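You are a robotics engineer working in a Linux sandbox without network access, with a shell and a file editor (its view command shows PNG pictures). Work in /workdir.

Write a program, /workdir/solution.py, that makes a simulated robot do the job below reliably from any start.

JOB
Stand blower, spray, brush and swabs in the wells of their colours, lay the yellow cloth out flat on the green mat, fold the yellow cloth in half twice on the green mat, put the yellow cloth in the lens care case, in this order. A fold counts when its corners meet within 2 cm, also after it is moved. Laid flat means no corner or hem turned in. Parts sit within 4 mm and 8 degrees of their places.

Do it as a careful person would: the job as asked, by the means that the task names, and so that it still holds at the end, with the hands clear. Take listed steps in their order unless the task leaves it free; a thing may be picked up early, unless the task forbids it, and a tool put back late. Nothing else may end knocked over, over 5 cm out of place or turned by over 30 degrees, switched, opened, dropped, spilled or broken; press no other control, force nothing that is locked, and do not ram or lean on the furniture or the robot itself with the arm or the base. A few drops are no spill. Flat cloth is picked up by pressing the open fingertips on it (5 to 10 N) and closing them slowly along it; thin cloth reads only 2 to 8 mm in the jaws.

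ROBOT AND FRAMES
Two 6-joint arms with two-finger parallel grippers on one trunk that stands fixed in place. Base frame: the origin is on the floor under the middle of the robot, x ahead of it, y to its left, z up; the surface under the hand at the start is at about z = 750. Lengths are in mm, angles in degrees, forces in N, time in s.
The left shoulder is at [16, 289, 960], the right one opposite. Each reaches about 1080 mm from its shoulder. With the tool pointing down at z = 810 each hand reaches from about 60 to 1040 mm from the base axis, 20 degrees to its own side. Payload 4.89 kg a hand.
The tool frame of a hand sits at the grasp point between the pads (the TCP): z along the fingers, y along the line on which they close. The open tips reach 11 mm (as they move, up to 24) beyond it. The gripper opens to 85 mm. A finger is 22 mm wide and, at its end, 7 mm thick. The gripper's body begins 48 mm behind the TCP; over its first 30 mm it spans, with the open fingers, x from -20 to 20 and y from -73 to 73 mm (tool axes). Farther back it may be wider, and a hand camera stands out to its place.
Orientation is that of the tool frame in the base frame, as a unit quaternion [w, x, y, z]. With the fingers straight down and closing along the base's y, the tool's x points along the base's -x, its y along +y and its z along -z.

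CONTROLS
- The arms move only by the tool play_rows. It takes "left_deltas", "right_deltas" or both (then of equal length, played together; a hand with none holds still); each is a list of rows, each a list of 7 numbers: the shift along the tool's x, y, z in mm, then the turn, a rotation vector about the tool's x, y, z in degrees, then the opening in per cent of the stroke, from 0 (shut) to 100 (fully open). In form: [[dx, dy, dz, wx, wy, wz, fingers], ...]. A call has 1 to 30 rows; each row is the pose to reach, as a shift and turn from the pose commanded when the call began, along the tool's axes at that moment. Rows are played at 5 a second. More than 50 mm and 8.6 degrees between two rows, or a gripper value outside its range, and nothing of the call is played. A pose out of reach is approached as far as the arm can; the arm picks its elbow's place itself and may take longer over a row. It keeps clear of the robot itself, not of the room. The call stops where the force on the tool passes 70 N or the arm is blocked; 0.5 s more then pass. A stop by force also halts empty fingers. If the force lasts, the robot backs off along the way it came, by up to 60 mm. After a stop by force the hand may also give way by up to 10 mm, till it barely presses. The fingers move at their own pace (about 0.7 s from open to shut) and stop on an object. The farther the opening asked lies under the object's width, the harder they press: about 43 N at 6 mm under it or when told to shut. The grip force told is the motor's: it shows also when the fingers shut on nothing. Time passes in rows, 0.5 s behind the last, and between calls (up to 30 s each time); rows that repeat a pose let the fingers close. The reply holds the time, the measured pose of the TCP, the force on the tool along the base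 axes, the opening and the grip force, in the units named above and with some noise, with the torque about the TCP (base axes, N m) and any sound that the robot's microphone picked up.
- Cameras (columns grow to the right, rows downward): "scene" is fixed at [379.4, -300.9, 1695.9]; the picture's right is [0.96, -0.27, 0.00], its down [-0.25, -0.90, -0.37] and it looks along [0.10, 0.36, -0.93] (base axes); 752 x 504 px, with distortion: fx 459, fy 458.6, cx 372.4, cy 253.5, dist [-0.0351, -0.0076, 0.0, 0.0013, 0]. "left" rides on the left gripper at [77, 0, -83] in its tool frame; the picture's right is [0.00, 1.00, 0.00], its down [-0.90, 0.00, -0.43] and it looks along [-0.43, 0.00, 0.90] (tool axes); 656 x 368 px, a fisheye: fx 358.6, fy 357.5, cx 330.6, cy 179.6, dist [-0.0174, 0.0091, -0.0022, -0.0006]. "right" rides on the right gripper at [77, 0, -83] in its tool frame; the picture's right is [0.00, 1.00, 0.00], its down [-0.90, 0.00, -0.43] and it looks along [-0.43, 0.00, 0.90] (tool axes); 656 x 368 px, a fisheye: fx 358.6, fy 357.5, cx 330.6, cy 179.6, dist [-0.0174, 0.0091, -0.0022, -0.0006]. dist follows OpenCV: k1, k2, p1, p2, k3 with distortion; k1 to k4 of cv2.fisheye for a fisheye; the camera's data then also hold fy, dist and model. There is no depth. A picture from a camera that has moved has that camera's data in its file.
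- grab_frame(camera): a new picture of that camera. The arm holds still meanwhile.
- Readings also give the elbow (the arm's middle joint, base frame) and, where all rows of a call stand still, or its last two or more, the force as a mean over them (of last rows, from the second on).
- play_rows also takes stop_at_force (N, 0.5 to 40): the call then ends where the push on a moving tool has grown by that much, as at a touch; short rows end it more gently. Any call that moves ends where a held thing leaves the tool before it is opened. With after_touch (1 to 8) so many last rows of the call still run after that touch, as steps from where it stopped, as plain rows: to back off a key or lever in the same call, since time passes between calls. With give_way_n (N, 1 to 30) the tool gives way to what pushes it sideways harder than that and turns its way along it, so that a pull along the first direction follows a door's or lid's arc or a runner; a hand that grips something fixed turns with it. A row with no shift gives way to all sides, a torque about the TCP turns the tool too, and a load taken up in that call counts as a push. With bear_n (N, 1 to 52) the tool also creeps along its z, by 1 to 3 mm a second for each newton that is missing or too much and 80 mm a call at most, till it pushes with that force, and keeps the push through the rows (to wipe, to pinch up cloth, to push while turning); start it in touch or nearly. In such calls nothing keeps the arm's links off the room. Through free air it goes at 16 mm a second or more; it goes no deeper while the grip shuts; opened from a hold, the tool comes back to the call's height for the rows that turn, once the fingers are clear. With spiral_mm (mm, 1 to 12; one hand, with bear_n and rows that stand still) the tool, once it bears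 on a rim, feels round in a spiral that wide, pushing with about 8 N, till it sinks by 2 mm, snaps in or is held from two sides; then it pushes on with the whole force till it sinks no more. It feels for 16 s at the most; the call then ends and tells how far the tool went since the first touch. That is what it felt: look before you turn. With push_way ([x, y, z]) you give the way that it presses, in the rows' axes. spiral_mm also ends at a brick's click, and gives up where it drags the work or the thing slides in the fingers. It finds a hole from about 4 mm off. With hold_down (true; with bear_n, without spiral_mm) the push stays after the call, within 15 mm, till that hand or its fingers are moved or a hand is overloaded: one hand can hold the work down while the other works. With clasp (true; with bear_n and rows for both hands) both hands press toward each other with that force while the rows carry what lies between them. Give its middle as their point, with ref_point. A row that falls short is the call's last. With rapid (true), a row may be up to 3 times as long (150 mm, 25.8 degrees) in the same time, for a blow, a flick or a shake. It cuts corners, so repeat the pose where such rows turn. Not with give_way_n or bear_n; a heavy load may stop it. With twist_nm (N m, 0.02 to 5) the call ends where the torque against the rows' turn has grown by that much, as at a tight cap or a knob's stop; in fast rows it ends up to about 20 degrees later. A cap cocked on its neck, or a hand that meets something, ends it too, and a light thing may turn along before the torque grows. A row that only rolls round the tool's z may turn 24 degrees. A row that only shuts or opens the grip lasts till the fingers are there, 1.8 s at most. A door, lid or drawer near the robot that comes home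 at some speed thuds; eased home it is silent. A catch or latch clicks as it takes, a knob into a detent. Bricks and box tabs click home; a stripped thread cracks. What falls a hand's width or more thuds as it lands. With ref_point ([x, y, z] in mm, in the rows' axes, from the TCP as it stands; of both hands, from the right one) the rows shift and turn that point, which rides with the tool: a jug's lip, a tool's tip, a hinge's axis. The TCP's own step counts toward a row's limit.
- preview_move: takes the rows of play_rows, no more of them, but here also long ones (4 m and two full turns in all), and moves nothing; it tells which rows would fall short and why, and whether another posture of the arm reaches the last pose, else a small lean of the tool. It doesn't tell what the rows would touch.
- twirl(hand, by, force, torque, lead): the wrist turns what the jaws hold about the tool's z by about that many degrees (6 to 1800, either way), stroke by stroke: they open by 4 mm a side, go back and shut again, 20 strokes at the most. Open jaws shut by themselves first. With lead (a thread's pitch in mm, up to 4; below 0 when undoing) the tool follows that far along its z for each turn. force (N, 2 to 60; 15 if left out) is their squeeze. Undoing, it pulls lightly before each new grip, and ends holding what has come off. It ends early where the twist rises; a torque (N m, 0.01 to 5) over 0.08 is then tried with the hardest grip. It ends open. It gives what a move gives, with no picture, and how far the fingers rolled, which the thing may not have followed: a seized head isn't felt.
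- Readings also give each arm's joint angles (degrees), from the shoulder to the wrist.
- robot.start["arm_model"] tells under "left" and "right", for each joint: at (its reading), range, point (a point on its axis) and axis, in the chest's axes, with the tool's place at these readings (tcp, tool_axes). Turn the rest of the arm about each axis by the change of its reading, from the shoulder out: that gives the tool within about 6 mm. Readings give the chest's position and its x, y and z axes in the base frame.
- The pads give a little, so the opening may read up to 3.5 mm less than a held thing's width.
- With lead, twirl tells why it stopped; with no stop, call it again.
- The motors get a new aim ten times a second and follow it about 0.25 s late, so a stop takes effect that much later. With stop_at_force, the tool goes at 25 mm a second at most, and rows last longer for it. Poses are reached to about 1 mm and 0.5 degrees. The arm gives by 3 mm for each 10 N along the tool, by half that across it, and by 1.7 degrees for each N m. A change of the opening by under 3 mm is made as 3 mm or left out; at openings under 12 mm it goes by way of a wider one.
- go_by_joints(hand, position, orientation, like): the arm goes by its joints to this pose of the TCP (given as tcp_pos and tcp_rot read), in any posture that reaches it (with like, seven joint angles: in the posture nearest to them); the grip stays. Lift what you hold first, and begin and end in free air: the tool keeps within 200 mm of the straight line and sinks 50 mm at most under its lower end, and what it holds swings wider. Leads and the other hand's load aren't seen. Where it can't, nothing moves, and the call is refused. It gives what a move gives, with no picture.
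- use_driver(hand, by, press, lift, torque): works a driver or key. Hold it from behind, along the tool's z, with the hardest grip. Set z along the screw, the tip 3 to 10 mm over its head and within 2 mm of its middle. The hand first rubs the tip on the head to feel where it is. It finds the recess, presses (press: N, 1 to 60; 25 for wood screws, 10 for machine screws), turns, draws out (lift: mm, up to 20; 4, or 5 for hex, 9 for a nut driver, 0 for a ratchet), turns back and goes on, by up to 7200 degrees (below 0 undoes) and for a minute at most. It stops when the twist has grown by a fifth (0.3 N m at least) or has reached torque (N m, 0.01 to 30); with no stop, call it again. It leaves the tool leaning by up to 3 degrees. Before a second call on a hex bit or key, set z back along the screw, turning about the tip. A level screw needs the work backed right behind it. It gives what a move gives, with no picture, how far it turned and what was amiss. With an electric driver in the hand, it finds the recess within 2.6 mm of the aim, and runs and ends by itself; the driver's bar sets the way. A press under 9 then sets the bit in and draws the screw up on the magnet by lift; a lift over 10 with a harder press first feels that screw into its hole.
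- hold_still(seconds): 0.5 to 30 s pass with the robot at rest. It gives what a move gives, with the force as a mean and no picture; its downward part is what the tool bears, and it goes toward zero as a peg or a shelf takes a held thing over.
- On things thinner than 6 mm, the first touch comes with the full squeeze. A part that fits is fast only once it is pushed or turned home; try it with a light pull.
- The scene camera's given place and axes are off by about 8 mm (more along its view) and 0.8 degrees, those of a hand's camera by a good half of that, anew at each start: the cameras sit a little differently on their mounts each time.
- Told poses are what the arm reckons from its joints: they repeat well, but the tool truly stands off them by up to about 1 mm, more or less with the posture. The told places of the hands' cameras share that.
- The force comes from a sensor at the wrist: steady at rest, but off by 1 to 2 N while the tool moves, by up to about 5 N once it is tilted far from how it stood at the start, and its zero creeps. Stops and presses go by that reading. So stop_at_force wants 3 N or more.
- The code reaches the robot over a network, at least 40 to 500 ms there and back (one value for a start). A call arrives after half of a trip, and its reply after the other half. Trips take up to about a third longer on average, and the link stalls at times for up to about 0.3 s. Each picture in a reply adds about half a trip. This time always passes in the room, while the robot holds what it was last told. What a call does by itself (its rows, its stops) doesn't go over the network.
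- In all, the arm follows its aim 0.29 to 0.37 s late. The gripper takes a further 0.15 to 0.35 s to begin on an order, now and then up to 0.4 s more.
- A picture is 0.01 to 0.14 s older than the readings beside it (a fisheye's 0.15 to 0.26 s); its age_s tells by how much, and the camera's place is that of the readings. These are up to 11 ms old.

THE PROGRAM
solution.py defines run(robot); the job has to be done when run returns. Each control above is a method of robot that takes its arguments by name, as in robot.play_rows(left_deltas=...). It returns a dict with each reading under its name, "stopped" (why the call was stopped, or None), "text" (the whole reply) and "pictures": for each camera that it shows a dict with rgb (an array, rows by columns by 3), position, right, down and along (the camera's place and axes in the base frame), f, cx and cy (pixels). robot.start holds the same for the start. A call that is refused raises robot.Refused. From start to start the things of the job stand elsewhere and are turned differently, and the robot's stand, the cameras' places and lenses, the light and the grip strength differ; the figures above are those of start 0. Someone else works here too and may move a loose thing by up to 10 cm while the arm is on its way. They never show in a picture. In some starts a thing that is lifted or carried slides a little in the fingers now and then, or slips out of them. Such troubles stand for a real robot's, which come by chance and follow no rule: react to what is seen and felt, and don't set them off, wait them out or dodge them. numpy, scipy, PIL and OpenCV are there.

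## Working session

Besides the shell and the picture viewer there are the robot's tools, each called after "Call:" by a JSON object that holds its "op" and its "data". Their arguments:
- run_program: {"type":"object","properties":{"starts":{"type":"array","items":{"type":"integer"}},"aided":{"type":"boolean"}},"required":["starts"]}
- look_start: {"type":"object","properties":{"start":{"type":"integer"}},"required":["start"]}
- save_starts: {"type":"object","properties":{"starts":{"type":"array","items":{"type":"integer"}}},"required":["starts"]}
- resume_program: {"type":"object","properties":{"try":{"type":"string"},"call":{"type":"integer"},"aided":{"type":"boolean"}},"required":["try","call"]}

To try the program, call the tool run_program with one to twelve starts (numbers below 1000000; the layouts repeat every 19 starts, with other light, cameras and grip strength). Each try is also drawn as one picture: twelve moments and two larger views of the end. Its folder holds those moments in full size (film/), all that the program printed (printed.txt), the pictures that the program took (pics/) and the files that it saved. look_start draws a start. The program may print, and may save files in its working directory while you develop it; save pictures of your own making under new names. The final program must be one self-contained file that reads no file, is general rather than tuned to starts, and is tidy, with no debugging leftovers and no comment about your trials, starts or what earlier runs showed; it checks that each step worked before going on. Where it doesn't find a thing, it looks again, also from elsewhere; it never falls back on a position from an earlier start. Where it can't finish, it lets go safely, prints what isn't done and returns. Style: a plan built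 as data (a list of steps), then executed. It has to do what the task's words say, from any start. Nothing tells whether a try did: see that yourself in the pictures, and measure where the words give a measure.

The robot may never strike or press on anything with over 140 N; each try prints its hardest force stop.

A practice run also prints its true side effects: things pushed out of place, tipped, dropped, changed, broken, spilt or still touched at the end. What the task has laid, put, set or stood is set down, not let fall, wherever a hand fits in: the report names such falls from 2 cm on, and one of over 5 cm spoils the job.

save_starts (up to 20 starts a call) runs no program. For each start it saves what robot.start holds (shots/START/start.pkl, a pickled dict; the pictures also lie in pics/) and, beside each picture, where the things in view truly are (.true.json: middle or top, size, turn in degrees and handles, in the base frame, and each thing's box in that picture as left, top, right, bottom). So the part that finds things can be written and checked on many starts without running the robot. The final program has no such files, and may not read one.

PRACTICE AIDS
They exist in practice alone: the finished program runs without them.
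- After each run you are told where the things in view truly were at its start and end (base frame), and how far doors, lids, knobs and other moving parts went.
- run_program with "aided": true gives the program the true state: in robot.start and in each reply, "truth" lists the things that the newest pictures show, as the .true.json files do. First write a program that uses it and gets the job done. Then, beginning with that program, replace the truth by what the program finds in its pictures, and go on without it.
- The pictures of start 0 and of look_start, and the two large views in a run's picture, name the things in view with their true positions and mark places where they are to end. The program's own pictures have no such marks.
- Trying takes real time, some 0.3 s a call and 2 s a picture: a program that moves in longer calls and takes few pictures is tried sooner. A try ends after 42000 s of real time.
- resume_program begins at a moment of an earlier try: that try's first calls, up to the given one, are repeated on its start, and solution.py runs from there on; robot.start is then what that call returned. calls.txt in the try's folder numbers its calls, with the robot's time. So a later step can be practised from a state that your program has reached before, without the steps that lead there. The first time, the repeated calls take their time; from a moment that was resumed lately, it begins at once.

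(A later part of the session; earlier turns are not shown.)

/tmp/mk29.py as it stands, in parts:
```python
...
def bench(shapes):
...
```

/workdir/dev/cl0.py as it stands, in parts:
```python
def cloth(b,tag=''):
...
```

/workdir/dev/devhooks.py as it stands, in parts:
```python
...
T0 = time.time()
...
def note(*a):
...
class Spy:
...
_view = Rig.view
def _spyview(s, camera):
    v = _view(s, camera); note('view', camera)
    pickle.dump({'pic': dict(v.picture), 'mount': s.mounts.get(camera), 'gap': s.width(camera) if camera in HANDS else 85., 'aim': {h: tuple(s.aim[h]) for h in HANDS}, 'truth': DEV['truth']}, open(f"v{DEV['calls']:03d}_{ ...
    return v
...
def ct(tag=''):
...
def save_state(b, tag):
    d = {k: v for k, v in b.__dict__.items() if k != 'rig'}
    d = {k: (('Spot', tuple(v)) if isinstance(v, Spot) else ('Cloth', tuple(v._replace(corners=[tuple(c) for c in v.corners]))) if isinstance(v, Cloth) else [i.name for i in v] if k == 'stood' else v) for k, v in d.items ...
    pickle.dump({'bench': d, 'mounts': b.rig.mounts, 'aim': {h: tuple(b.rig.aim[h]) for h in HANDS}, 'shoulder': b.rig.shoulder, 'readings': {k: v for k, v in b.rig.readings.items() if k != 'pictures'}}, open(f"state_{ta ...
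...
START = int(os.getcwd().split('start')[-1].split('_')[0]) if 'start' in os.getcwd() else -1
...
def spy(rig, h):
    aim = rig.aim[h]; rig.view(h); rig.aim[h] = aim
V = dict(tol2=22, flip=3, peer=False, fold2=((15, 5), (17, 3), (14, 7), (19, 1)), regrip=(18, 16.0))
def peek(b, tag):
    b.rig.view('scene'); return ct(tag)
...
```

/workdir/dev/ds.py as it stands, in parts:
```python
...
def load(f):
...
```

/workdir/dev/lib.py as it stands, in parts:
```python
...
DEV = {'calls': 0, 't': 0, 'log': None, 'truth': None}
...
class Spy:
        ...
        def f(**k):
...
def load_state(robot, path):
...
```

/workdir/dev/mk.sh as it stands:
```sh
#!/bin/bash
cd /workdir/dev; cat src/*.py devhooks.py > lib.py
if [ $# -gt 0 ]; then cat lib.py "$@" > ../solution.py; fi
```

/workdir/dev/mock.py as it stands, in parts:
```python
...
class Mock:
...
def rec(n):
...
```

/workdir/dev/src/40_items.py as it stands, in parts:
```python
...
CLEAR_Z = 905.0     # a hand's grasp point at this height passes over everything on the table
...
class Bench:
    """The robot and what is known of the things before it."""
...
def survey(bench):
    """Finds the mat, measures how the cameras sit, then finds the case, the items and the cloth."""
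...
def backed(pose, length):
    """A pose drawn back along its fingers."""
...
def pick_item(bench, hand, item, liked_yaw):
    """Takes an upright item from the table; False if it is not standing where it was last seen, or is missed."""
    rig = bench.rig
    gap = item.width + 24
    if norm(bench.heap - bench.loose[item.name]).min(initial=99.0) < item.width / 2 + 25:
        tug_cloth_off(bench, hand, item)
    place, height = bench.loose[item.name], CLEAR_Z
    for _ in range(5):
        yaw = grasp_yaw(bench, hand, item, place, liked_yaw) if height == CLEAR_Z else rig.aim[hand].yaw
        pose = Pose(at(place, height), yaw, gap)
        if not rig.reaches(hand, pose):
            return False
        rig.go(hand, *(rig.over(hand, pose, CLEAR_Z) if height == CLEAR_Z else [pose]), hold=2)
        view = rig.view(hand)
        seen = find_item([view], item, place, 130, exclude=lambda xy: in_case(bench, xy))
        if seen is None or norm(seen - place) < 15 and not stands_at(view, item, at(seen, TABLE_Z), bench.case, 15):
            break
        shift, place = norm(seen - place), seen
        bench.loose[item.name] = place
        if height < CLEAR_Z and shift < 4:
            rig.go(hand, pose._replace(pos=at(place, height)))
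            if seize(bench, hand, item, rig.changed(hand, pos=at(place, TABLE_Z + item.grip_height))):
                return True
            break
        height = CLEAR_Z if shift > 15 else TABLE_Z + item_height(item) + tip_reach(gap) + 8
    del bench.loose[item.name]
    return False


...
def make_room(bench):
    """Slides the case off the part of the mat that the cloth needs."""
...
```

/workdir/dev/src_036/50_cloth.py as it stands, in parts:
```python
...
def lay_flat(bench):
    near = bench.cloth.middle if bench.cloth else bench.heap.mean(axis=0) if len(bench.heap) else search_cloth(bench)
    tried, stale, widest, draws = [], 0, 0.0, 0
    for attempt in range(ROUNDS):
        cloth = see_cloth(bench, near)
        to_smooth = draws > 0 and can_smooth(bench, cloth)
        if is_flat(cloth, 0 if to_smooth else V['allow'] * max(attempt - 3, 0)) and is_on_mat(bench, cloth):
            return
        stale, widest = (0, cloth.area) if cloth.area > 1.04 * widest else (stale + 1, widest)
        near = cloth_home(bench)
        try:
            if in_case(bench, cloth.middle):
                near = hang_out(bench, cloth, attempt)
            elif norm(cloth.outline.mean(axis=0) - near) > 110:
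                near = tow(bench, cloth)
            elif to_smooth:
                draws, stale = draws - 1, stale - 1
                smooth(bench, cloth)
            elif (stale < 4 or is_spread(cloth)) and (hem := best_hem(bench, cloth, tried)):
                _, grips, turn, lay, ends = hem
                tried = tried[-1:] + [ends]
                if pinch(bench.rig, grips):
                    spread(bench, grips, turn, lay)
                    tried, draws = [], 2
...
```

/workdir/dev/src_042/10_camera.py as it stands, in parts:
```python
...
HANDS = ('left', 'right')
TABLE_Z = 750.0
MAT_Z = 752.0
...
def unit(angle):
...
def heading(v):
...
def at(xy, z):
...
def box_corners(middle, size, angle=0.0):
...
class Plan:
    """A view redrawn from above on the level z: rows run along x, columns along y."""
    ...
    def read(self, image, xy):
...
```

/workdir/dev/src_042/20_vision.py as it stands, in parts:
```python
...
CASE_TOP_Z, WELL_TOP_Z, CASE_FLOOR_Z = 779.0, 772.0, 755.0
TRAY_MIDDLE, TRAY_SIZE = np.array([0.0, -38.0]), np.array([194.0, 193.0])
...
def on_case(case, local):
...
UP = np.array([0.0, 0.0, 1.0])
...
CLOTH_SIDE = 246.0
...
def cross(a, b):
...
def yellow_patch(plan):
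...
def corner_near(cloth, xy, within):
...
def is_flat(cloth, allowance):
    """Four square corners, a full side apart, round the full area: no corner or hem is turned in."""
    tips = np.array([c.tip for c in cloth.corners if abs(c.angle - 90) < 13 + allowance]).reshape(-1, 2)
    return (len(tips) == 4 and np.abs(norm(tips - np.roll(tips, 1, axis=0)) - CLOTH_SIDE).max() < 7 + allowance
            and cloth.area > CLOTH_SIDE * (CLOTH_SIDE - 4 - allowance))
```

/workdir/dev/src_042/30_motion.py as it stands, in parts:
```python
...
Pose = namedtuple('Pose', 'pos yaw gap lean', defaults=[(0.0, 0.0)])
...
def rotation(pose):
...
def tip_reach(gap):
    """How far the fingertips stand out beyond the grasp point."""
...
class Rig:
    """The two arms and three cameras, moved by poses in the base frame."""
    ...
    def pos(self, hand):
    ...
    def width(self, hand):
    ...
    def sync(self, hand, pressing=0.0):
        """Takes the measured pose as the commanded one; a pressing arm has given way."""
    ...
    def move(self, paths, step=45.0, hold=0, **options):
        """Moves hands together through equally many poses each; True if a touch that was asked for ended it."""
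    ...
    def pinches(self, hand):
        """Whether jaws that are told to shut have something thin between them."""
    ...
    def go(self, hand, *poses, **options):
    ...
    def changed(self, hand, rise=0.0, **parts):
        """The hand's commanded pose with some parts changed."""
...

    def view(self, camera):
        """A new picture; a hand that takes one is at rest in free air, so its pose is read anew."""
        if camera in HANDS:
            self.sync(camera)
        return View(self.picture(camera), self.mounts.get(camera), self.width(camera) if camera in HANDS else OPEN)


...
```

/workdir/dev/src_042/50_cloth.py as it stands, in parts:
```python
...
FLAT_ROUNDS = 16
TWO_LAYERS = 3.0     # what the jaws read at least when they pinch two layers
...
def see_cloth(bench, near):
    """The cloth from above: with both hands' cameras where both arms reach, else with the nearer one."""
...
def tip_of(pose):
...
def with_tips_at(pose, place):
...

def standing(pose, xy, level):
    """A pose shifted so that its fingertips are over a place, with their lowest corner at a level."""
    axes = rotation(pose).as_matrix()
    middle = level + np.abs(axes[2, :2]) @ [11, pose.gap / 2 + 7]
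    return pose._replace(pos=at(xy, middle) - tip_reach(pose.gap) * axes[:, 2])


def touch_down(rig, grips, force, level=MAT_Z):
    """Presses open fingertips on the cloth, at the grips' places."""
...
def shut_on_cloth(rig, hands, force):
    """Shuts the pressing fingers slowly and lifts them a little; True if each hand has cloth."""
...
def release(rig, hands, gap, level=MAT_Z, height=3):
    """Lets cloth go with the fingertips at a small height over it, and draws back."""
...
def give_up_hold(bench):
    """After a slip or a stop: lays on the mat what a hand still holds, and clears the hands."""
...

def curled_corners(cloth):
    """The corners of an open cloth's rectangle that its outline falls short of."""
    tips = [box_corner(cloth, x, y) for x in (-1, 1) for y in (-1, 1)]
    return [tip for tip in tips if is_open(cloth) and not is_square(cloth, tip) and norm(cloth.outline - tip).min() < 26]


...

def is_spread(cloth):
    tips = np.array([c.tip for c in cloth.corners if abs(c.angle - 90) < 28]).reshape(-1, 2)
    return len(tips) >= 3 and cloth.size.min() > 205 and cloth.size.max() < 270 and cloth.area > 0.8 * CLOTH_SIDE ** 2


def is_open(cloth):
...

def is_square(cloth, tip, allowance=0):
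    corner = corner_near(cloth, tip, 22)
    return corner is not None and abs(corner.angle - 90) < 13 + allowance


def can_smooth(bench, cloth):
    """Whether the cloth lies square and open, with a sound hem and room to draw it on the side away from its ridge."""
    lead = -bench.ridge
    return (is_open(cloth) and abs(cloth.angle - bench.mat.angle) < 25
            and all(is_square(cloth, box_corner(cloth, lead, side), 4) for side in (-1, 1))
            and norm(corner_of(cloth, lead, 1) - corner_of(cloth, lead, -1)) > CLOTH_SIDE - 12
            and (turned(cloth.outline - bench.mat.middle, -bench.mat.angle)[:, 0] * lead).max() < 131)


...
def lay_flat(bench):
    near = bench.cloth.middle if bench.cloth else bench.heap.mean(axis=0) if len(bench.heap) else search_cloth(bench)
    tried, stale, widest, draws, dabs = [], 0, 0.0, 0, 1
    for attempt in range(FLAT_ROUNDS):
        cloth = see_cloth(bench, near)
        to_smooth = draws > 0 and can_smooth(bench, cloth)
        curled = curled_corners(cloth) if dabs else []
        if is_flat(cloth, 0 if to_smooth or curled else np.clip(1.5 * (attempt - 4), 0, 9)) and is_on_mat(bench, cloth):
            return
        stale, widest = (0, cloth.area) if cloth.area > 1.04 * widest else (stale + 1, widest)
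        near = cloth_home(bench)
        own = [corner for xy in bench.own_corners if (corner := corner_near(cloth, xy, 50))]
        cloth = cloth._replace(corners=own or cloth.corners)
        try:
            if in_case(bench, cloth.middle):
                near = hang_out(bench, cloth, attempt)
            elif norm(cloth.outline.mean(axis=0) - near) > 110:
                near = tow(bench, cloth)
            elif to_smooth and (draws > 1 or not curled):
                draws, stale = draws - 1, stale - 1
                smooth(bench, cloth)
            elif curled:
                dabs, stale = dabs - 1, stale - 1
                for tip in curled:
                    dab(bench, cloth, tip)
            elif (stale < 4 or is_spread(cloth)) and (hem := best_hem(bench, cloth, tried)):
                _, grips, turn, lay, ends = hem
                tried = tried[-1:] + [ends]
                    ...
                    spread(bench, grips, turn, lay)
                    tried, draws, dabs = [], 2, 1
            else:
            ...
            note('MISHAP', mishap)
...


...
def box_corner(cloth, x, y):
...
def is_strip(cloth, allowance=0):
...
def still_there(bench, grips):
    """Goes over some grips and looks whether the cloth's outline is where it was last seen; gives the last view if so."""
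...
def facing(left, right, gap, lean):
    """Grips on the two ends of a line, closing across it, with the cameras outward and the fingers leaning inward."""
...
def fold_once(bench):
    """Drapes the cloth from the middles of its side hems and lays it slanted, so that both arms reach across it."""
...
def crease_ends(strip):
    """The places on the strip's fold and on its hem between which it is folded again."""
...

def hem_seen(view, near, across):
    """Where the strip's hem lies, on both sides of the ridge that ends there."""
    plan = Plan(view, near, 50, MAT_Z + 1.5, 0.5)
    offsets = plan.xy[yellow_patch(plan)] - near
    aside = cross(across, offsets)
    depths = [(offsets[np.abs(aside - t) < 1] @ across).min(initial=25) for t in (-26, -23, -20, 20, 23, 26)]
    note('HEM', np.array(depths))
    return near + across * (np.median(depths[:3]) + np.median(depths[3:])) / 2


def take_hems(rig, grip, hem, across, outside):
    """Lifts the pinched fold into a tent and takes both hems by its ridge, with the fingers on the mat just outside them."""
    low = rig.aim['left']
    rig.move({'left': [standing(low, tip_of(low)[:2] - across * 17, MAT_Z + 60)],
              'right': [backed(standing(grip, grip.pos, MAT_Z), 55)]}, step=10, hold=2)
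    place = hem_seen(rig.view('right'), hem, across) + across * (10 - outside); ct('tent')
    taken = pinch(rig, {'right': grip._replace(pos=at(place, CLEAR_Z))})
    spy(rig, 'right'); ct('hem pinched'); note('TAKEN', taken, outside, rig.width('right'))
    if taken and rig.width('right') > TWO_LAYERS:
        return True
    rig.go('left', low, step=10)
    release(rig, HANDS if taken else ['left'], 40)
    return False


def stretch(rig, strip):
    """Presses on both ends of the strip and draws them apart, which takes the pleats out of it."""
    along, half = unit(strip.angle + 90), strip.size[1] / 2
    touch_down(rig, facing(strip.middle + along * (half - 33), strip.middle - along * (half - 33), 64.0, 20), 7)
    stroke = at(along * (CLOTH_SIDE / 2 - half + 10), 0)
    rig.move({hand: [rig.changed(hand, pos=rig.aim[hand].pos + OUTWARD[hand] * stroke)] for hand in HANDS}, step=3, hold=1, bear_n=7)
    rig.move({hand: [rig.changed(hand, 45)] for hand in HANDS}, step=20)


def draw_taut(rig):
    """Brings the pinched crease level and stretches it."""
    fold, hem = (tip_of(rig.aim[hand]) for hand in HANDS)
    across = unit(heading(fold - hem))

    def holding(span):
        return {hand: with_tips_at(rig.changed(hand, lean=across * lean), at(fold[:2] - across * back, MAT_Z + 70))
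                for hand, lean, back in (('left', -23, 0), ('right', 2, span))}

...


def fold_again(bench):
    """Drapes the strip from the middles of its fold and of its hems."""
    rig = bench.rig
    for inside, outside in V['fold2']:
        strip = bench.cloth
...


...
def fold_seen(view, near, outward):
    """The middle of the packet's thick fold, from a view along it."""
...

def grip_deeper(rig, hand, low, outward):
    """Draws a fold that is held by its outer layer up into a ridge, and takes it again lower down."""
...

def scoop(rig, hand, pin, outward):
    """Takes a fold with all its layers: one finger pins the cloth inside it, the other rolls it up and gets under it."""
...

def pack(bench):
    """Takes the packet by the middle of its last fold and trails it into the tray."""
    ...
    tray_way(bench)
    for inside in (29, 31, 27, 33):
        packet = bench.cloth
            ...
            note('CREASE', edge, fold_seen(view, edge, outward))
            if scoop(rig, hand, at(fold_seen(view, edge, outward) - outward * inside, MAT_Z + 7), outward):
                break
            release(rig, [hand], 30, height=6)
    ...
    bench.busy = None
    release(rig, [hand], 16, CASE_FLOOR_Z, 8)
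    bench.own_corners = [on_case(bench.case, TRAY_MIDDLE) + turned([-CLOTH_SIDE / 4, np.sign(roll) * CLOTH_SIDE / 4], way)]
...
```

View /tmp/m.jpg

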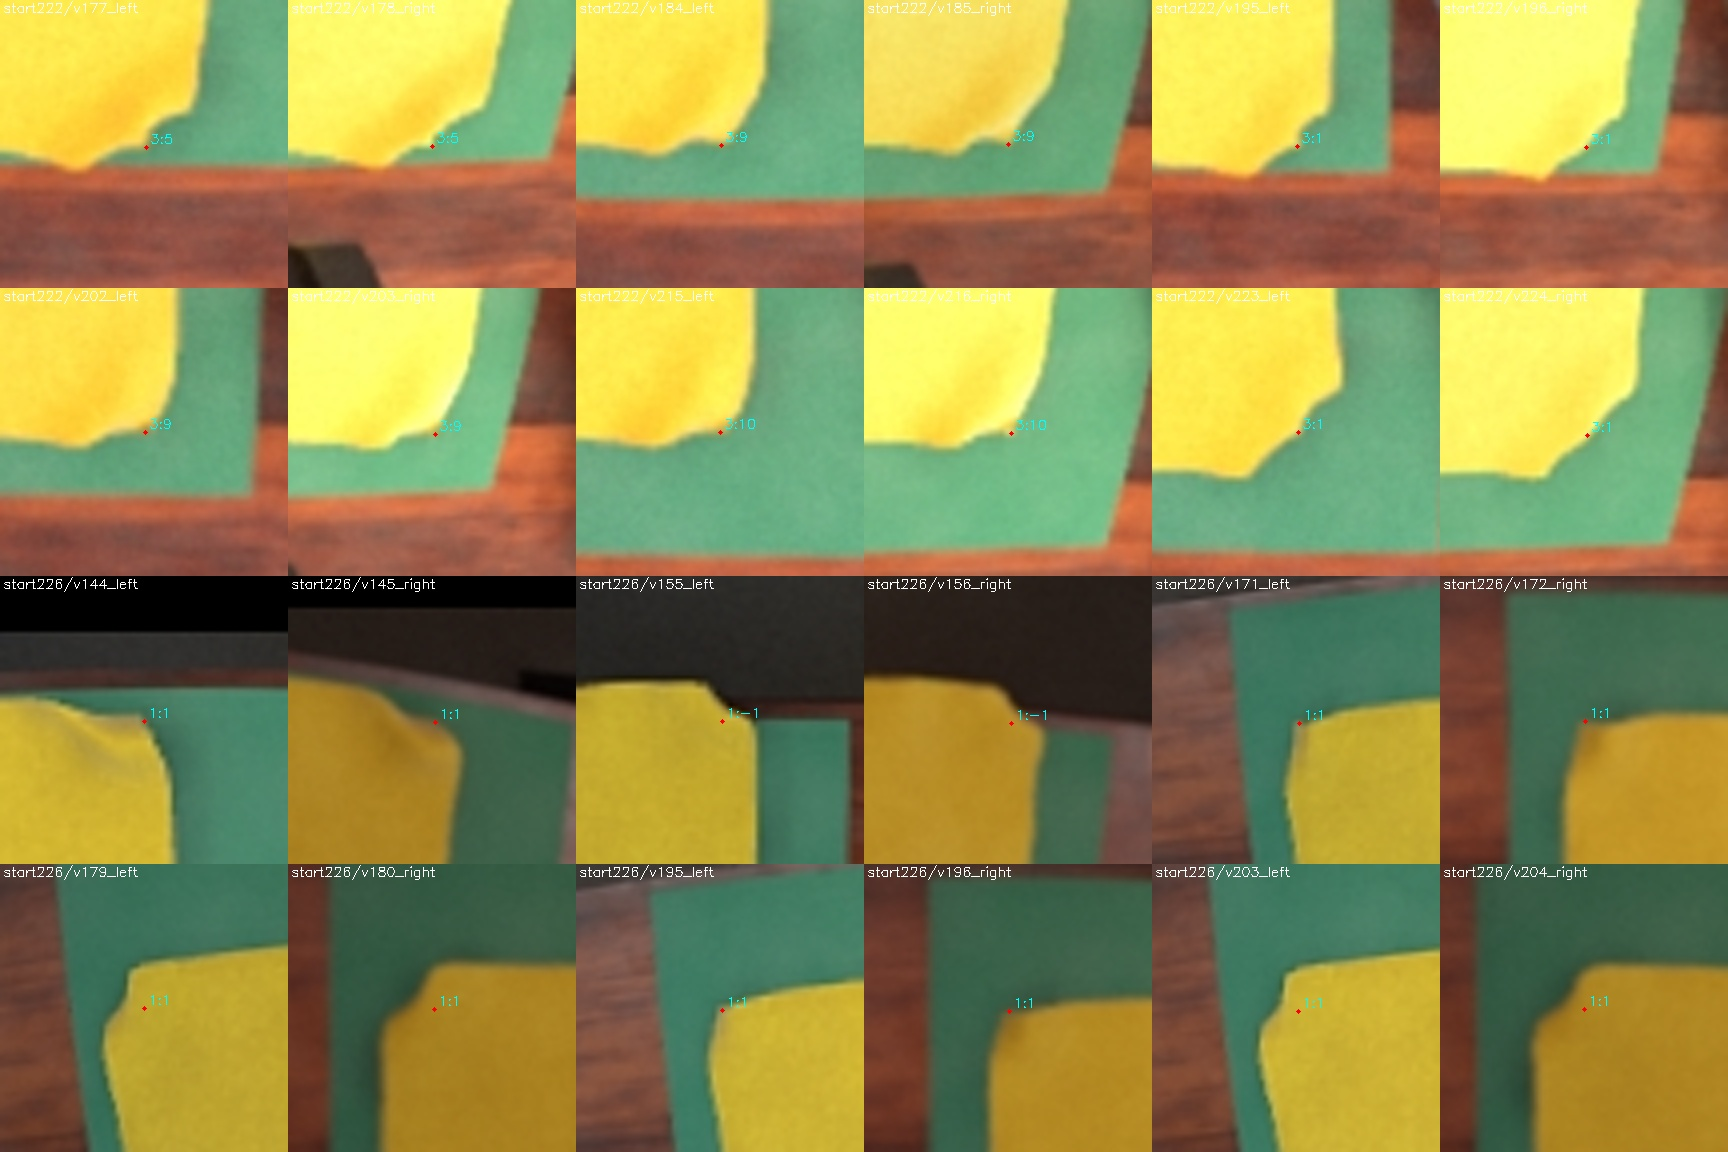

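```bash
cd /workdir/dev; cp -r src src_043pre; python - <<'E'
import re
def sub(path, a, b, count=1):
    s=open(path).read(); assert a in s, (path, a[:60]); open(path,'w').write(s.replace(a,b,count))
def cut(path, start, end, new=''):
    s=open(path).read(); i=s.index(start); j=s.index(end,i); open(path,'w').write(s[:i]+new+s[j:])
I='src/40_items.py'; C='src/50_cloth.py'; W='src/20_vision.py'; M='src/30_motion.py'
sub(I,"at(seen, TABLE_Z), bench.case, 15)","at(seen, TABLE_Z), bench.case, 8)")
sub(W,"abs(c.angle - 90) < 13 + allowance]).reshape(-1, 2)\n    return (len(tips) == 4","abs(c.angle - 90) < 13 + 1.5 * allowance]).reshape(-1, 2)\n    return (len(tips) == 4")
sub(W,"(CLOTH_SIDE - 4 - allowance))","(CLOTH_SIDE - 4 - 0.7 * allowance))")
cut(C,"def curled_corners","def is_spread")
sub(C,"""def is_square(cloth, tip, allowance=0):
    corner = corner_near(cloth, tip, 22)
    return corner is not None and abs(corner.angle - 90) < 13 + allowance""","""def is_square(cloth, tip):
    corner = corner_near(cloth, tip, 22)
    return corner is not None and abs(corner.angle - 90) < 17""")
sub(C,"box_corner(cloth, lead, side), 4)","box_corner(cloth, lead, side))")
sub(C,"tried, stale, widest, draws, dabs = [], 0, 0.0, 0, 1","tried, stale, widest, draws = [], 0, 0.0, 0")
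sub(C,"""        curled = curled_corners(cloth) if dabs else []
        if is_flat(cloth, 0 if to_smooth or curled else np.clip(1.5 * (attempt - 4), 0, 9))""","""        if is_flat(cloth, 0 if to_smooth else np.clip(2 * (attempt - 4), 0, 13))""")
sub(C,"elif to_smooth and (draws > 1 or not curled):","elif to_smooth:")
cut(C,"            elif curled:","            elif (stale < 4")
sub(C,"tried, draws, dabs = [], 2, 1","tried, draws = [ends] if is_open(cloth) and abs(turn) < 45 else [], 2")
sub(M,'''    def view(self, camera):
        """A new picture; a hand that takes one is at rest in free air, so its pose is read anew."""
        if camera in HANDS:
            self.sync(camera)''','''    def view(self, camera, pressing=0.0):
        """A new picture; a hand that takes one is at rest, so its pose is read anew."""
        if camera in HANDS:
            self.sync(camera, pressing)''')
sub(C,'''def standing(pose, xy, level):
    """A pose shifted so that its fingertips are over a place, with their lowest corner at a level."""
    axes = rotation(pose).as_matrix()
    middle = level + np.abs(axes[2, :2]) @ [11, pose.gap / 2 + 7]
    return pose._replace(pos=at(xy, middle) - tip_reach(pose.gap) * axes[:, 2])
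''','''def tip_drop(pose):
    """How far the lowest corner of the fingertips is under their middle."""
    return np.abs(rotation(pose).as_matrix()[2, :2]) @ [11, pose.gap / 2 + 7]


def standing(pose, xy, level):
    """A pose shifted so that its fingertips are over a place, with their lowest corner at a level."""
    return pose._replace(pos=at(xy, level + tip_drop(pose)) - rotation(pose).apply([0, 0, tip_reach(pose.gap)]))
''')
cut(C,"def hem_seen","def stretch",'''def hem_seen(view, near, across):
    """Where the strip's outermost hem lies between the open fingers."""
    plan = Plan(view, near, 50, MAT_Z + 1.5, 0.5)
    offsets = plan.xy[yellow_patch(plan)] - near
    aside = cross(across, offsets)
    depths = [(offsets[np.abs(aside - t) < 1] @ across).min(initial=25) for t in range(-12, 13, 4)]
    note('HEM', np.array(depths))
    return near + across * np.median(depths)


def bare_hem(rig, hem, across, v):
    """The right fingertips push the top layer back, then tip outward on to the lower hem; the left ones hold the strip."""
    def pressing(lean, edge, level):
        pose = rig.changed('right', lean=across * lean)
        return standing(pose, edge + across * 11 * unit(lean)[0], level)

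    def press(*poses):
        rig.move({'left': [rig.aim['left']] * len(poses), 'right': poses}, step=3, hold=1, bear_n=v['force'])

    level = tip_of(rig.aim['right'])[2]
    press(pressing(0, hem + across * (v['contact'] - 1), level))
    edge = hem_seen(rig.view('right', v['force']), hem, across) + across * v['contact']; spy(rig, 'left'); ct('dragged')
    press(*[pressing(lean, edge, level - min(lean / 8, 1.5)) for lean in np.linspace(0, v['lean'], 5)])


def take_crease(rig, grips, hem, across, v):
    """Pinches the strip's fold and both its hems."""
    flat = Pose(at(hem + across * v['start'], CLEAR_Z), grips['right'].yaw, 40.0)
    pin = grips['left']._replace(pos=grips['left'].pos - at(across * v['pin'], 0))
    touch_down(rig, {'left': pin, 'right': flat}, v['force']); spy(rig, 'right')
    bare_hem(rig, hem, across, v)
    if v['pin']:
        rig.go('left', rig.changed('left', 16))
        rig.go('left', *[backed(standing(grips['left'], grips['left'].pos, MAT_Z), k) for k in (25, 7)], hold=1)
    rig.move({hand: [rig.aim[hand]] for hand in HANDS}, hold=3, bear_n=7); spy(rig, 'right'); ct('pressed')
    return shut_on_cloth(rig, HANDS, 7)


''')
sub(C,"for hand, lean, back in (('left', -23, 0), ('right', 2, span))}","for hand, lean, back in (('left', -25, 0), ('right', 25, span))}")
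cut(C,"    for inside, outside in V['fold2']:","    draw_taut(rig)",'''    for v in V['fold2']:
        strip = bench.cloth
        if not is_strip(strip):
            raise Spoiled
        fold, hem = crease_ends(strip)
        across = unit(heading(fold - hem))
        grips = facing(fold - across * 15, hem + across * 16, 40.0, 25)
        note('ENDS', fold, hem, v)
        if still_there(bench, grips):
            taken = v.get('take', take_crease)(rig, grips, hem, across, v)
            spy(rig, 'right'); oc = ct('hem pinched'); note('TAKEN', taken, [rig.width(h) for h in HANDS])
            if taken and rig.width('right') > TWO_LAYERS:
                break
            release(rig, HANDS, 40)
            strip = see_cloth(bench, strip.middle)
            if not is_strip(strip, 45):
                raise Spoiled
            stretch(rig, strip)
        see_cloth(bench, strip.middle)
    else:
        raise Spoiled
''')
cut(C,"def grip_deeper","def pack(",'''def scoop(rig, hand, fold, outward, v):
    """Takes a fold with all its layers: one finger pins the cloth inside it, the other slides along the mat and pushes it up."""
    pin = at(fold - outward * v['depth'], MAT_Z + 7)

    def closed(gap, rock=None):
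        rock = -np.degrees(np.arcsin(5.2 / (gap + 7))) if rock is None else rock
        pose = Pose(np.zeros(3), heading(outward) - 90, gap, outward * rock)
        return with_tips_at(pose, pin + at(outward * unit(rock)[0], unit(rock)[1]) * max(gap, 4) / 2 + UP * max(7 * unit(rock)[1], 0))

    first = closed(v['depth'] + 11.0)
    rig.go(hand, backed(first, 25), backed(first, 5), step=20, hold=1)
    rig.go(hand, rig.aim[hand], hold=5, bear_n=6); spy(rig, hand)
    pin = pin + UP * (rig.aim[hand].pos[2] - first.pos[2])
    rig.go(hand, *[closed(gap) for gap in np.linspace(first.gap, 14, int(first.gap / 4) - 2)], hold=1, bear_n=6); spy(rig, hand)
    if v.get('rock'):
        rig.go(hand, closed(14, v['rock']), hold=1, bear_n=6); spy(rig, hand)
        rig.go(hand, closed(11, v['rock']), closed(11, 0), hold=1, bear_n=6)
    rig.go(hand, closed(0, 0 if v.get('rock') else -12), hold=1, bear_n=6); spy(rig, hand); pressed = rig.width(hand)
    with contextlib.suppress(Slipped):
        rig.go(hand, rig.changed(hand, 12, pos=rig.aim[hand].pos - at(outward * 5, 0), lean=(0.0, 0.0)), hold=2)
    note('SCOOP', pressed, rig.width(hand), pin, v); spy(rig, hand); ct('scooped')
    return rig.width(hand) > TWO_LAYERS and rig.pinches(hand)


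''')
sub(C,"    for inside in (29, 31, 27, 33):","    for v in V['scoop']:")
sub(C,"if scoop(rig, hand, at(fold_seen(view, edge, outward) - outward * inside, MAT_Z + 7), outward):\n                break","if scoop(rig, hand, fold_seen(view, edge, outward), outward, v) and not v.get('again'):\n                break")
sub(C,"release(rig, [hand], 16, CASE_FLOOR_Z, 8)","release(rig, [hand], 12 + 2 * rig.width(hand), CASE_FLOOR_Z, 8)")
D='devhooks.py'
sub(D,"if k != 'rig'}","if k not in ('rig', 'outlooks')}")
sub(D,"def _spyview(s, camera):\n    v = _view(s, camera)","def _spyview(s, camera, *a):\n    v = _view(s, camera, *a)")
cut(D,"V = dict(","def peek","V = dict(tol2=22, flip=3, peer=False, fold2=[dict(start=-1, contact=6, lean=28, force=6, pin=0)] * 4, scoop=[dict(depth=d) for d in (29, 38, 24, 33)])\n")
E
cat > e30.py <<'E'
def take_R2(rig, grips, hem, across, v):
    touch_down(rig, {'left': Pose(at(hem + across * 73, CLEAR_Z), heading(across) - 90, 60.0)}, 7)
    p, stroke = rig.aim['left'], v['stroke']
    rig.go('left', *[p._replace(pos=p.pos + at(across * stroke * k / 8, 0), gap=p.gap - stroke * k / 4) for k in (1, 2, 3, 4)], hold=2, bear_n=7)
    grip = grips['right']._replace(lean=across * v['lean'])
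    rig.go('right', backed(standing(grip, grip.pos, MAT_Z), 55), hold=2)
    hem = hem_seen(rig.view('right'), hem, across); ct('rucked')
    touch_down(rig, {'right': grip._replace(pos=at(hem + across * (v['contact'] + 11 * unit(v['lean'])[0]), CLEAR_Z))}, 7); spy(rig, 'right'); ct('pressed')
    ok = shut_on_cloth(rig, ['right'], 7); spy(rig, 'right'); ct('right pinched')
    rig.go('left', rig.changed('left', 45), step=15)
    touch_down(rig, {'left': grips['left']}, 7); spy(rig, 'left')
    return shut_on_cloth(rig, ['left'], 7) and ok
A = lambda contact=6, lean=28, force=6, pin=0, start=-1: dict(start=start, contact=contact, lean=lean, force=force, pin=pin)
R2 = lambda stroke, contact: dict(take=take_R2, stroke=stroke, contact=contact, lean=28)
S = lambda depth, rock=0, again=False: dict(depth=depth, rock=rock, again=again)
TABLE = {
 176: ([A(), A(pin=40), R2(20, 7)], [S(29), S(38), S(27, 25), S(22)]),
 181: ([A(pin=40), A(force=4), R2(20, 7)], [S(38), S(29), S(27, 25), S(45)]),
 183: ([R2(20, 7), A(pin=40), A()], [S(27, 25), S(29), S(38), S(22)]),
 195: ([A(force=4), A(pin=40, force=4), R2(22, 8)], [S(22, 0, True), S(38, 0, True), S(29), S(27, 25)]),
 200: ([A(pin=40, force=4), R2(22, 8), A()], [S(38, 0, True), S(27, 25, True), S(29), S(45)]),
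 202: ([A(contact=8, lean=32), A(pin=40), R2(20, 7)], [S(29, 0, True), S(22, 0, True), S(38), S(27, 25)]),
 172: ([A(contact=8, pin=40), R2(20, 7), A()], [S(29), S(38), S(27, 25), S(22)]),
 175: ([A(), R2(20, 7), A(pin=40)], [S(45), S(29), S(27, 25), S(38)]),
 171: ([R2(22, 8), A(), A(pin=40)], [S(22), S(38), S(27, 25), S(29)]),
 179: ([A(start=1, contact=7), A(pin=40), R2(20, 7)], [S(38), S(29), S(27, 25), S(22)]),
 184: ([A(pin=40, lean=32), A(), R2(20, 7)], [S(27, 25), S(29), S(38), S(22)]),
 188: ([R2(18, 6), A(pin=40), A()], [S(29), S(38), S(27, 25), S(22)]),
}
class Late(BaseException): pass
_play = Rig.play
def _timed(s, rows, options):
    if time.time() - T0 > 3900: raise Late
    return _play(s, rows, options)
Rig.play = _timed
def run(robot):
    global FLAT_ROUNDS
    b = Bench(Spy(robot)); V.update(tol2=35, fold2=TABLE[START][0], scoop=TABLE[START][1]); FLAT_ROUNDS = 8
    try:
        survey(b); make_room(b)
        for cycle in range(3):
            try:
                try: lay_flat(b)
                except Trouble as e:
                    note('NOT FLAT', e)
                    if not is_flat(see_cloth(b, b.cloth.middle), 14): continue
                save_state(b, f'flat{cycle}'); fold_once(b); save_state(b, f'strip{cycle}')
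                fold_again(b); save_state(b, f'packet{cycle}')
                pack(b); note('PACKED'); save_state(b, f'tray{cycle}')
            except (Spoiled, Slipped, Blocked, Trouble, robot.Refused) as e:
                note('SETBACK', repr(e), traceback.format_exc()[-300:])
                if not isinstance(e, Spoiled): give_up_hold(b)
    except Late: note('LATE')
    except BaseException: note(traceback.format_exc()); print('exception')
E
./mk.sh; cat mock.py; sed -n '/^def pack/,/^def check_packed/p' src/50_cloth.py | head -30
```

```text
import sys, os; sys.path.insert(0,'/workdir'); sys.path.insert(0,'/workdir/dev')
os.makedirs('/tmp/mock_start%s'%(sys.argv[1] if len(sys.argv)>1 else 0),exist_ok=True); os.chdir('/tmp/mock_start%s'%(sys.argv[1] if len(sys.argv)>1 else 0))
import lib; from lib import *
st=pickle.load(open('/workdir/shots/7/start.pkl','rb'))
CAM=np.array([[0,1,0],[-.9026,0,-.4305],[-.4305,0,.9026]]).T
class Mock:
    class Refused(Exception): pass
    def __init__(s,shapes,readings):
        s.start={**st,**readings}; s.r={k:v for k,v in s.start.items() if k!='pictures'}; s.shapes=shapes; s.t=0; s.held=False
    def pose(s,h):
        w,x,y,z=s.r[h+'_tcp_rot']; return np.array(s.r[h+'_tcp_pos'],float),Rot.from_quat([x,y,z,w])
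    def play_rows(s,**k):
        stopped=None
        for h in HANDS:
            rows=k.get(h+'_deltas')
            if not rows: continue
            assert 1<=len(rows)<=30
            p,R=s.pose(h); last=(np.zeros(3),Rot.identity())
            if 'stop_at_force' in k: rows=rows[:max(len(rows)//5,1)]; stopped='touch'
            for r in rows:
                q=Rot.from_rotvec(r[3:6],degrees=True)
                assert norm(r[:3]-last[0])<=50 and np.degrees((last[1].inv()*q).magnitude())<=8.6,(r,last)
                last=(np.array(r[:3]),q)
            p=p+R.apply(last[0]); R=R*last[1]; g=rows[-1][6]*.85
            if 'bear_n' in k: p[2]=777
            if p[2]<772: print('LOW',h,p)
            if g==0: s.held=True
            if g>0 and s.held and s.r[h+'_width']<3: s.held=False; s.shapes=s.shapes[1:] or s.shapes
            x,y,z,w=R.as_quat(); s.r.update({h+'_tcp_pos':p.tolist(),h+'_tcp_rot':[w,x,y,z],h+'_width':max(g,2.)})
        s.t+=len(k.get("left_deltas") or k["right_deltas"])*.2+.7
        return {**s.r,'stopped':stopped,'text':'','time_s':s.t}
    def grab_frame(s,camera):
        pic=dict(st['pictures'][camera])
        if camera!='scene':
            p,R=s.pose(camera); pic['position']=p+R.apply([77,0,-83]); A=R.as_matrix()@CAM
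            pic['right'],pic['down'],pic['along']=A.T
        v=View(pic); H,W=v.rgb.shape[:2]; px=np.stack(np.meshgrid(np.arange(W),np.arange(H)),-1).reshape(-1,2)
        xy=v.on_level(px,754); im=np.zeros((H*W,3),np.uint8)+[110,50,35]
        im[box_distance(xy,[544,10],MAT_SIZE)<0]=[70,140,95]
        poly=s.shapes[0]
        if s.held and len(s.shapes)==3: poly=box_corners([545,55],[124,150],2)
        im=im.reshape(H,W,3).astype(np.uint8)
        if len(poly)==4: poly=np.concatenate([np.linspace(a,b,30) for a,b in zip(poly,np.roll(poly,-1,0))])
        uv=v.project(np.column_stack([poly,np.full(len(poly),754)])); uv=uv[uv[:,0]>-999]
        if len(uv): cv2.fillPoly(im,[np.int32(uv*16)],(230,185,50),shift=4)
        pic['rgb']=im
        return {'pictures':{camera:pic},'time_s':s.t}
def rec(n):
    d=pickle.load(open(f'/workdir/runs/{n}_right.pkl','rb')); t=[x for x in d['truth'] if x['name']=='yellow cloth'][0]; m=[x for x in d['truth'] if x['name']=='green mat'][0]
    return find_cloth([View(d['pic'],d['mount'])],t['centre'][:2]).outline[::2]-m['top'][:2]+[544,10]
if __name__=='__main__':
    shapes=[rec('007_start64/v106'),rec('007_start64/v117'),rec('007_start49/v161'),rec('007_start73/v178'),rec('007_start64/v137')+[0,20],box_corners([545,5],[124,246],2),box_corners([545,66],[128,130],2),box_corners([550,290],[128,130],-19)]
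    path='/workdir/runs/007_start64/state_room.pkl'
    b=load_state(Spy(Mock(shapes,pickle.load(open(path,'rb'))['readings'])),path); b.rig.mounts={}
    lib.locate_case=lambda bench,hand,view=None: bench.case
    for f in (lay_flat,fold_once,fold_again,pack): f(b); print('done',f.__name__,DEV['t'])
    hang_out(b,b.cloth,0); b.cloth=see_cloth(b,b.cloth.middle); give_up_hold(b); print(search_cloth(b))
def pack(bench):
    """Takes the packet by the middle of its last fold and trails it into the tray."""
    rig, hand = bench.rig, 'left'
    bench.park(other(hand))
    locate_case(bench, hand)
    tray_way(bench)
    for v in V['scoop']:
        packet = bench.cloth
        if not is_packet(packet):
            raise Spoiled
        bench.park(other(hand))
        outward = unit(packet.angle)
        edge = edge_along(packet, packet.middle, outward)
        if view := still_there(bench, {hand: Pose(at(edge + unit(packet.angle + 90) * 25, CLEAR_Z), packet.angle - 90, 32.0)}):
            note('CREASE', edge, fold_seen(view, edge, outward))
            if scoop(rig, hand, fold_seen(view, edge, outward), outward, v) and not v.get('again'):
                break
            release(rig, [hand], 30, height=6)
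        see_cloth(bench, packet.middle)
    else:
        raise Spoiled
    begin, bench.busy = rig.aim[hand]._replace(lean=(0.0, 0.0)), hand
    rig.go(hand, *[standing(begin, begin.pos[:2] - outward * back, MAT_Z + rise) for back, rise in ((5, 35), (30, 90), (45, 225))],
           step=20, hold=1)
    spy(rig, hand); note('GAPS hang', gaps(ct('hang')), rig.width(hand))
    for looks in (True, False):
        way, roll = tray_way(bench)
        path = tray_path(bench, way, roll)
        rig.go(hand, path[0], step=25, hold=2)
        if looks:
```

```bash
cd /workdir/dev; cat > /tmp/mk30.py <<'E'
import sys; sys.argv=['x','176']; sys.path.insert(0,'/workdir/dev')
from mock import *
import shutil
exec(open('/workdir/dev/e30.py').read(), lib.__dict__)
A,R2,S=lib.A,lib.R2,lib.S
path='/workdir/runs/007_start64/state_room.pkl'
def bench(shapes):
    m=Mock(shapes,pickle.load(open(path,'rb'))['readings']); b=load_state(Spy(m),path); b.rig.mounts={}; return b,m
lib.locate_case=lambda bench,hand,view=None: bench.case
lib.find_case=lambda *a: None
lib.TWO_LAYERS=1.5
def stage(f,shapes,pushes=(),tag=''):
    b,m=bench(shapes); pushes=list(pushes); di=lib.smooth
    def d(*a): di(*a); m.shapes=pushes.pop(0)
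    lib.smooth=d
    if f is not lay_flat: see_cloth(b,shapes[0].mean(0))
    f(b); lib.smooth=di; save_state(b,'x'); print('done',f.__name__,round(DEV['t']),end='; '); shutil.copy('log.txt',f'log_{f.__name__}{tag}.txt'); return b
stage(lay_flat,[rec('007_start64/v117'),rec('007_start49/v161'),box_corners([564,2],[232,246],2)],[[box_corners([545,2],[246,246],1)]])
stage(fold_once,[box_corners([545,2],[246,246],1),box_corners([545,6],[128,246],35)])
for k,v in enumerate((A(),A(pin=40),R2(20,7))):
    V['fold2']=[v]
    stage(fold_again,[box_corners([545,6],[128,246],35),box_corners([520,-4],[126,126],1)],tag=k)
b,m=bench([0]); tray=on_case(b.case,TRAY_MIDDLE)
for k,v in enumerate(([S(29)],[S(45,0,True),S(27,25)])):
    V['scoop']=v
    b=stage(pack,[box_corners([520,-4],[126,126],1)]*len(v)+[box_corners(tray,[126,126],b.case.angle)],tag=k)
E
python /tmp/mk30.py 2>&1 | tail; cd /tmp/mock_start176; grep -A22 ENDS log_fold_again1.txt | sed -E 's/array//g; s/\(\[0., 0., 0.\]\), //g' | cut -c1-230; grep -A10 CREASE log_pack0.txt | sed -E 's/array//g'| cut -c1-200
```

```text
done lay_flat 88; done fold_once 36; done fold_again 50; done fold_again 53; done fold_again 65; done pack 44; done pack 72; [94 3.5|3] ENDS [597.74  43.14] [492.48 -30.33] {'start': -1, 'contact': 6, 'lean': 28, 'force': 6, 'pin': 40}
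[95 9.4|3] move None {} ('left', ([638.13,  71.33, 894.43]), ([-0.1, -0.4, -0.1]), 39.99999999999999) ('right', ([452.92, -57.94, 894.43]), ([ 0.1, -0.6, -0.6]), 39.99999999999999)
[96 9.4|3] view left
[96 9.4|3] differs 0
[97 9.4|3] view right
[97 9.4|3] differs 0
[98 12.1|3] move None {} ('left', ([562.7 ,  18.68, 782.95]), ([-0.1, -0.4, -0.1]), 39.99999999999999) ('right', ([491.66, -30.9 , 781.03]), ([ 0.1, -0.6, -0.6]), 39.99999999999999)
[99 14.0|3] move None {'bear_n': 6} ('left', ([562.7 ,  18.68, 777.  ]), ([-0.1, -0.4, -0.1]), 39.99999999999999) ('right', ([491.66, -30.9 , 777.  ]), ([ 0.1, -0.6, -0.6]), 39.99999999999999)
[100 14.0|3] view right
[101 16.1|3] move None {'bear_n': 6} ('left', ([562.7 ,  18.68, 777.  ]), ([-0.1, -0.4, -0.1]), 39.99999999999999) ('right', ([505.6 , -21.17, 777.  ]), ([ 0.1, -0.6, -0.6]), 39.99999999999999)
[102 16.1|3] view right
[102 16.1|3] HEM [0.02 0.09 0.05 0.   0.08 0.03 0.11]
[103 16.1|3] view left
[103 16.1|3] TRUE dragged [[630, -200, 751], [580, -280, 751], [547, -411, 751], [713, -287, 755]] open 0.35 top 810.0 sides [94.0, 135.0, 207.0, 120.0]
[104 18.4|3] move None {'bear_n': 6} ('left', ([562.7 ,  18.68, 777.  ]), ([-0.1, -0.4, -0.1]), 39.99999999999999) ('right', ([496.93, -27.23, 777.  ]), ([ 0.1, -0.6, -0.6]), 39.99999999999999)
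[105 19.3|3] move None {} ('left', ([562.7 ,  18.68, 793.  ]), ([-0.1, -0.4, -0.1]), 39.99999999999999)
[106 20.8|3] move None {} ('left', ([596.12,  42.01, 784.59]), ([-0.1, -0.4, -0.1]), 39.99999999999999)
[107 22.3|3] move None {'bear_n': 7} ('left', ([596.12,  42.01, 777.  ]), ([-0.1, -0.4, -0.1]), 39.99999999999999) ('right', ([496.93, -27.23, 777.  ]), ([ 0.1, -0.6, -0.6]), 39.99999999999999)
[108 22.3|3] view right
[108 22.3|3] TRUE pressed [[630, -200, 751], [580, -280, 751], [547, -411, 751], [713, -287, 755]] open 0.35 top 810.0 sides [94.0, 135.0, 207.0, 120.0]
[109 24.0|3] move None {'bear_n': 7} ('left', ([596.12,  42.01, 777.  ]), ([-0.1, -0.4, -0.1]), 2.0) ('right', ([496.93, -27.23, 777.  ]), ([ 0.1, -0.6, -0.6]), 2.0)
[110 25.3|3] move None {} ('left', ([596.12,  42.01, 791.  ]), ([-0.1, -0.4, -0.1]), 2.0) ('right', ([496.93, -27.23, 791.  ]), ([ 0.1, -0.6, -0.6]), 2.0)
[110 25.3|3] PINCH [2.0, 2.0] [2.0, 2.0]
[169 10.5|5] CREASE [583.01  -3.19] [583.02  -3.19]
[170 13.0|5] move None {} ('left', ([576.89,  -3.29, 783.65]), ([-0.1, -0.4, -0.1]), 39.99999999999999)
[171 14.9|5] move None {'bear_n': 6} ('left', ([576.89,  -3.29, 777.  ]), ([-0.1, -0.4, -0.1]), 39.99999999999999)
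[172 14.9|5] view left
[173 17.4|5] move None {'bear_n': 6} ('left', ([566.91,  -3.44, 777.  ]), ([-0.1, -0.4, -0.1]), 13.999999999999998)
[174 17.4|5] view left
[175 18.5|5] move None {'bear_n': 6} ('left', ([561.42,  -3.53, 777.  ]), ([-0.1, -0.4, -0.1]), 2.0)
[176 18.5|5] view left
[177 20.0|5] move None {} ('left', ([556.42,  -3.61, 789.  ]), ([-0.1, -0.4, -0.1]), 2.0)
[177 20.0|5] SCOOP 2.0 2.0 [554.03  -3.64 755.53] {'depth': 29, 'rock': 0, 'again': False}
[178 20.0|5] view left
```

```bash
cd /workdir/dev; ./mk.sh e30.py
```

```text
(no output)
```

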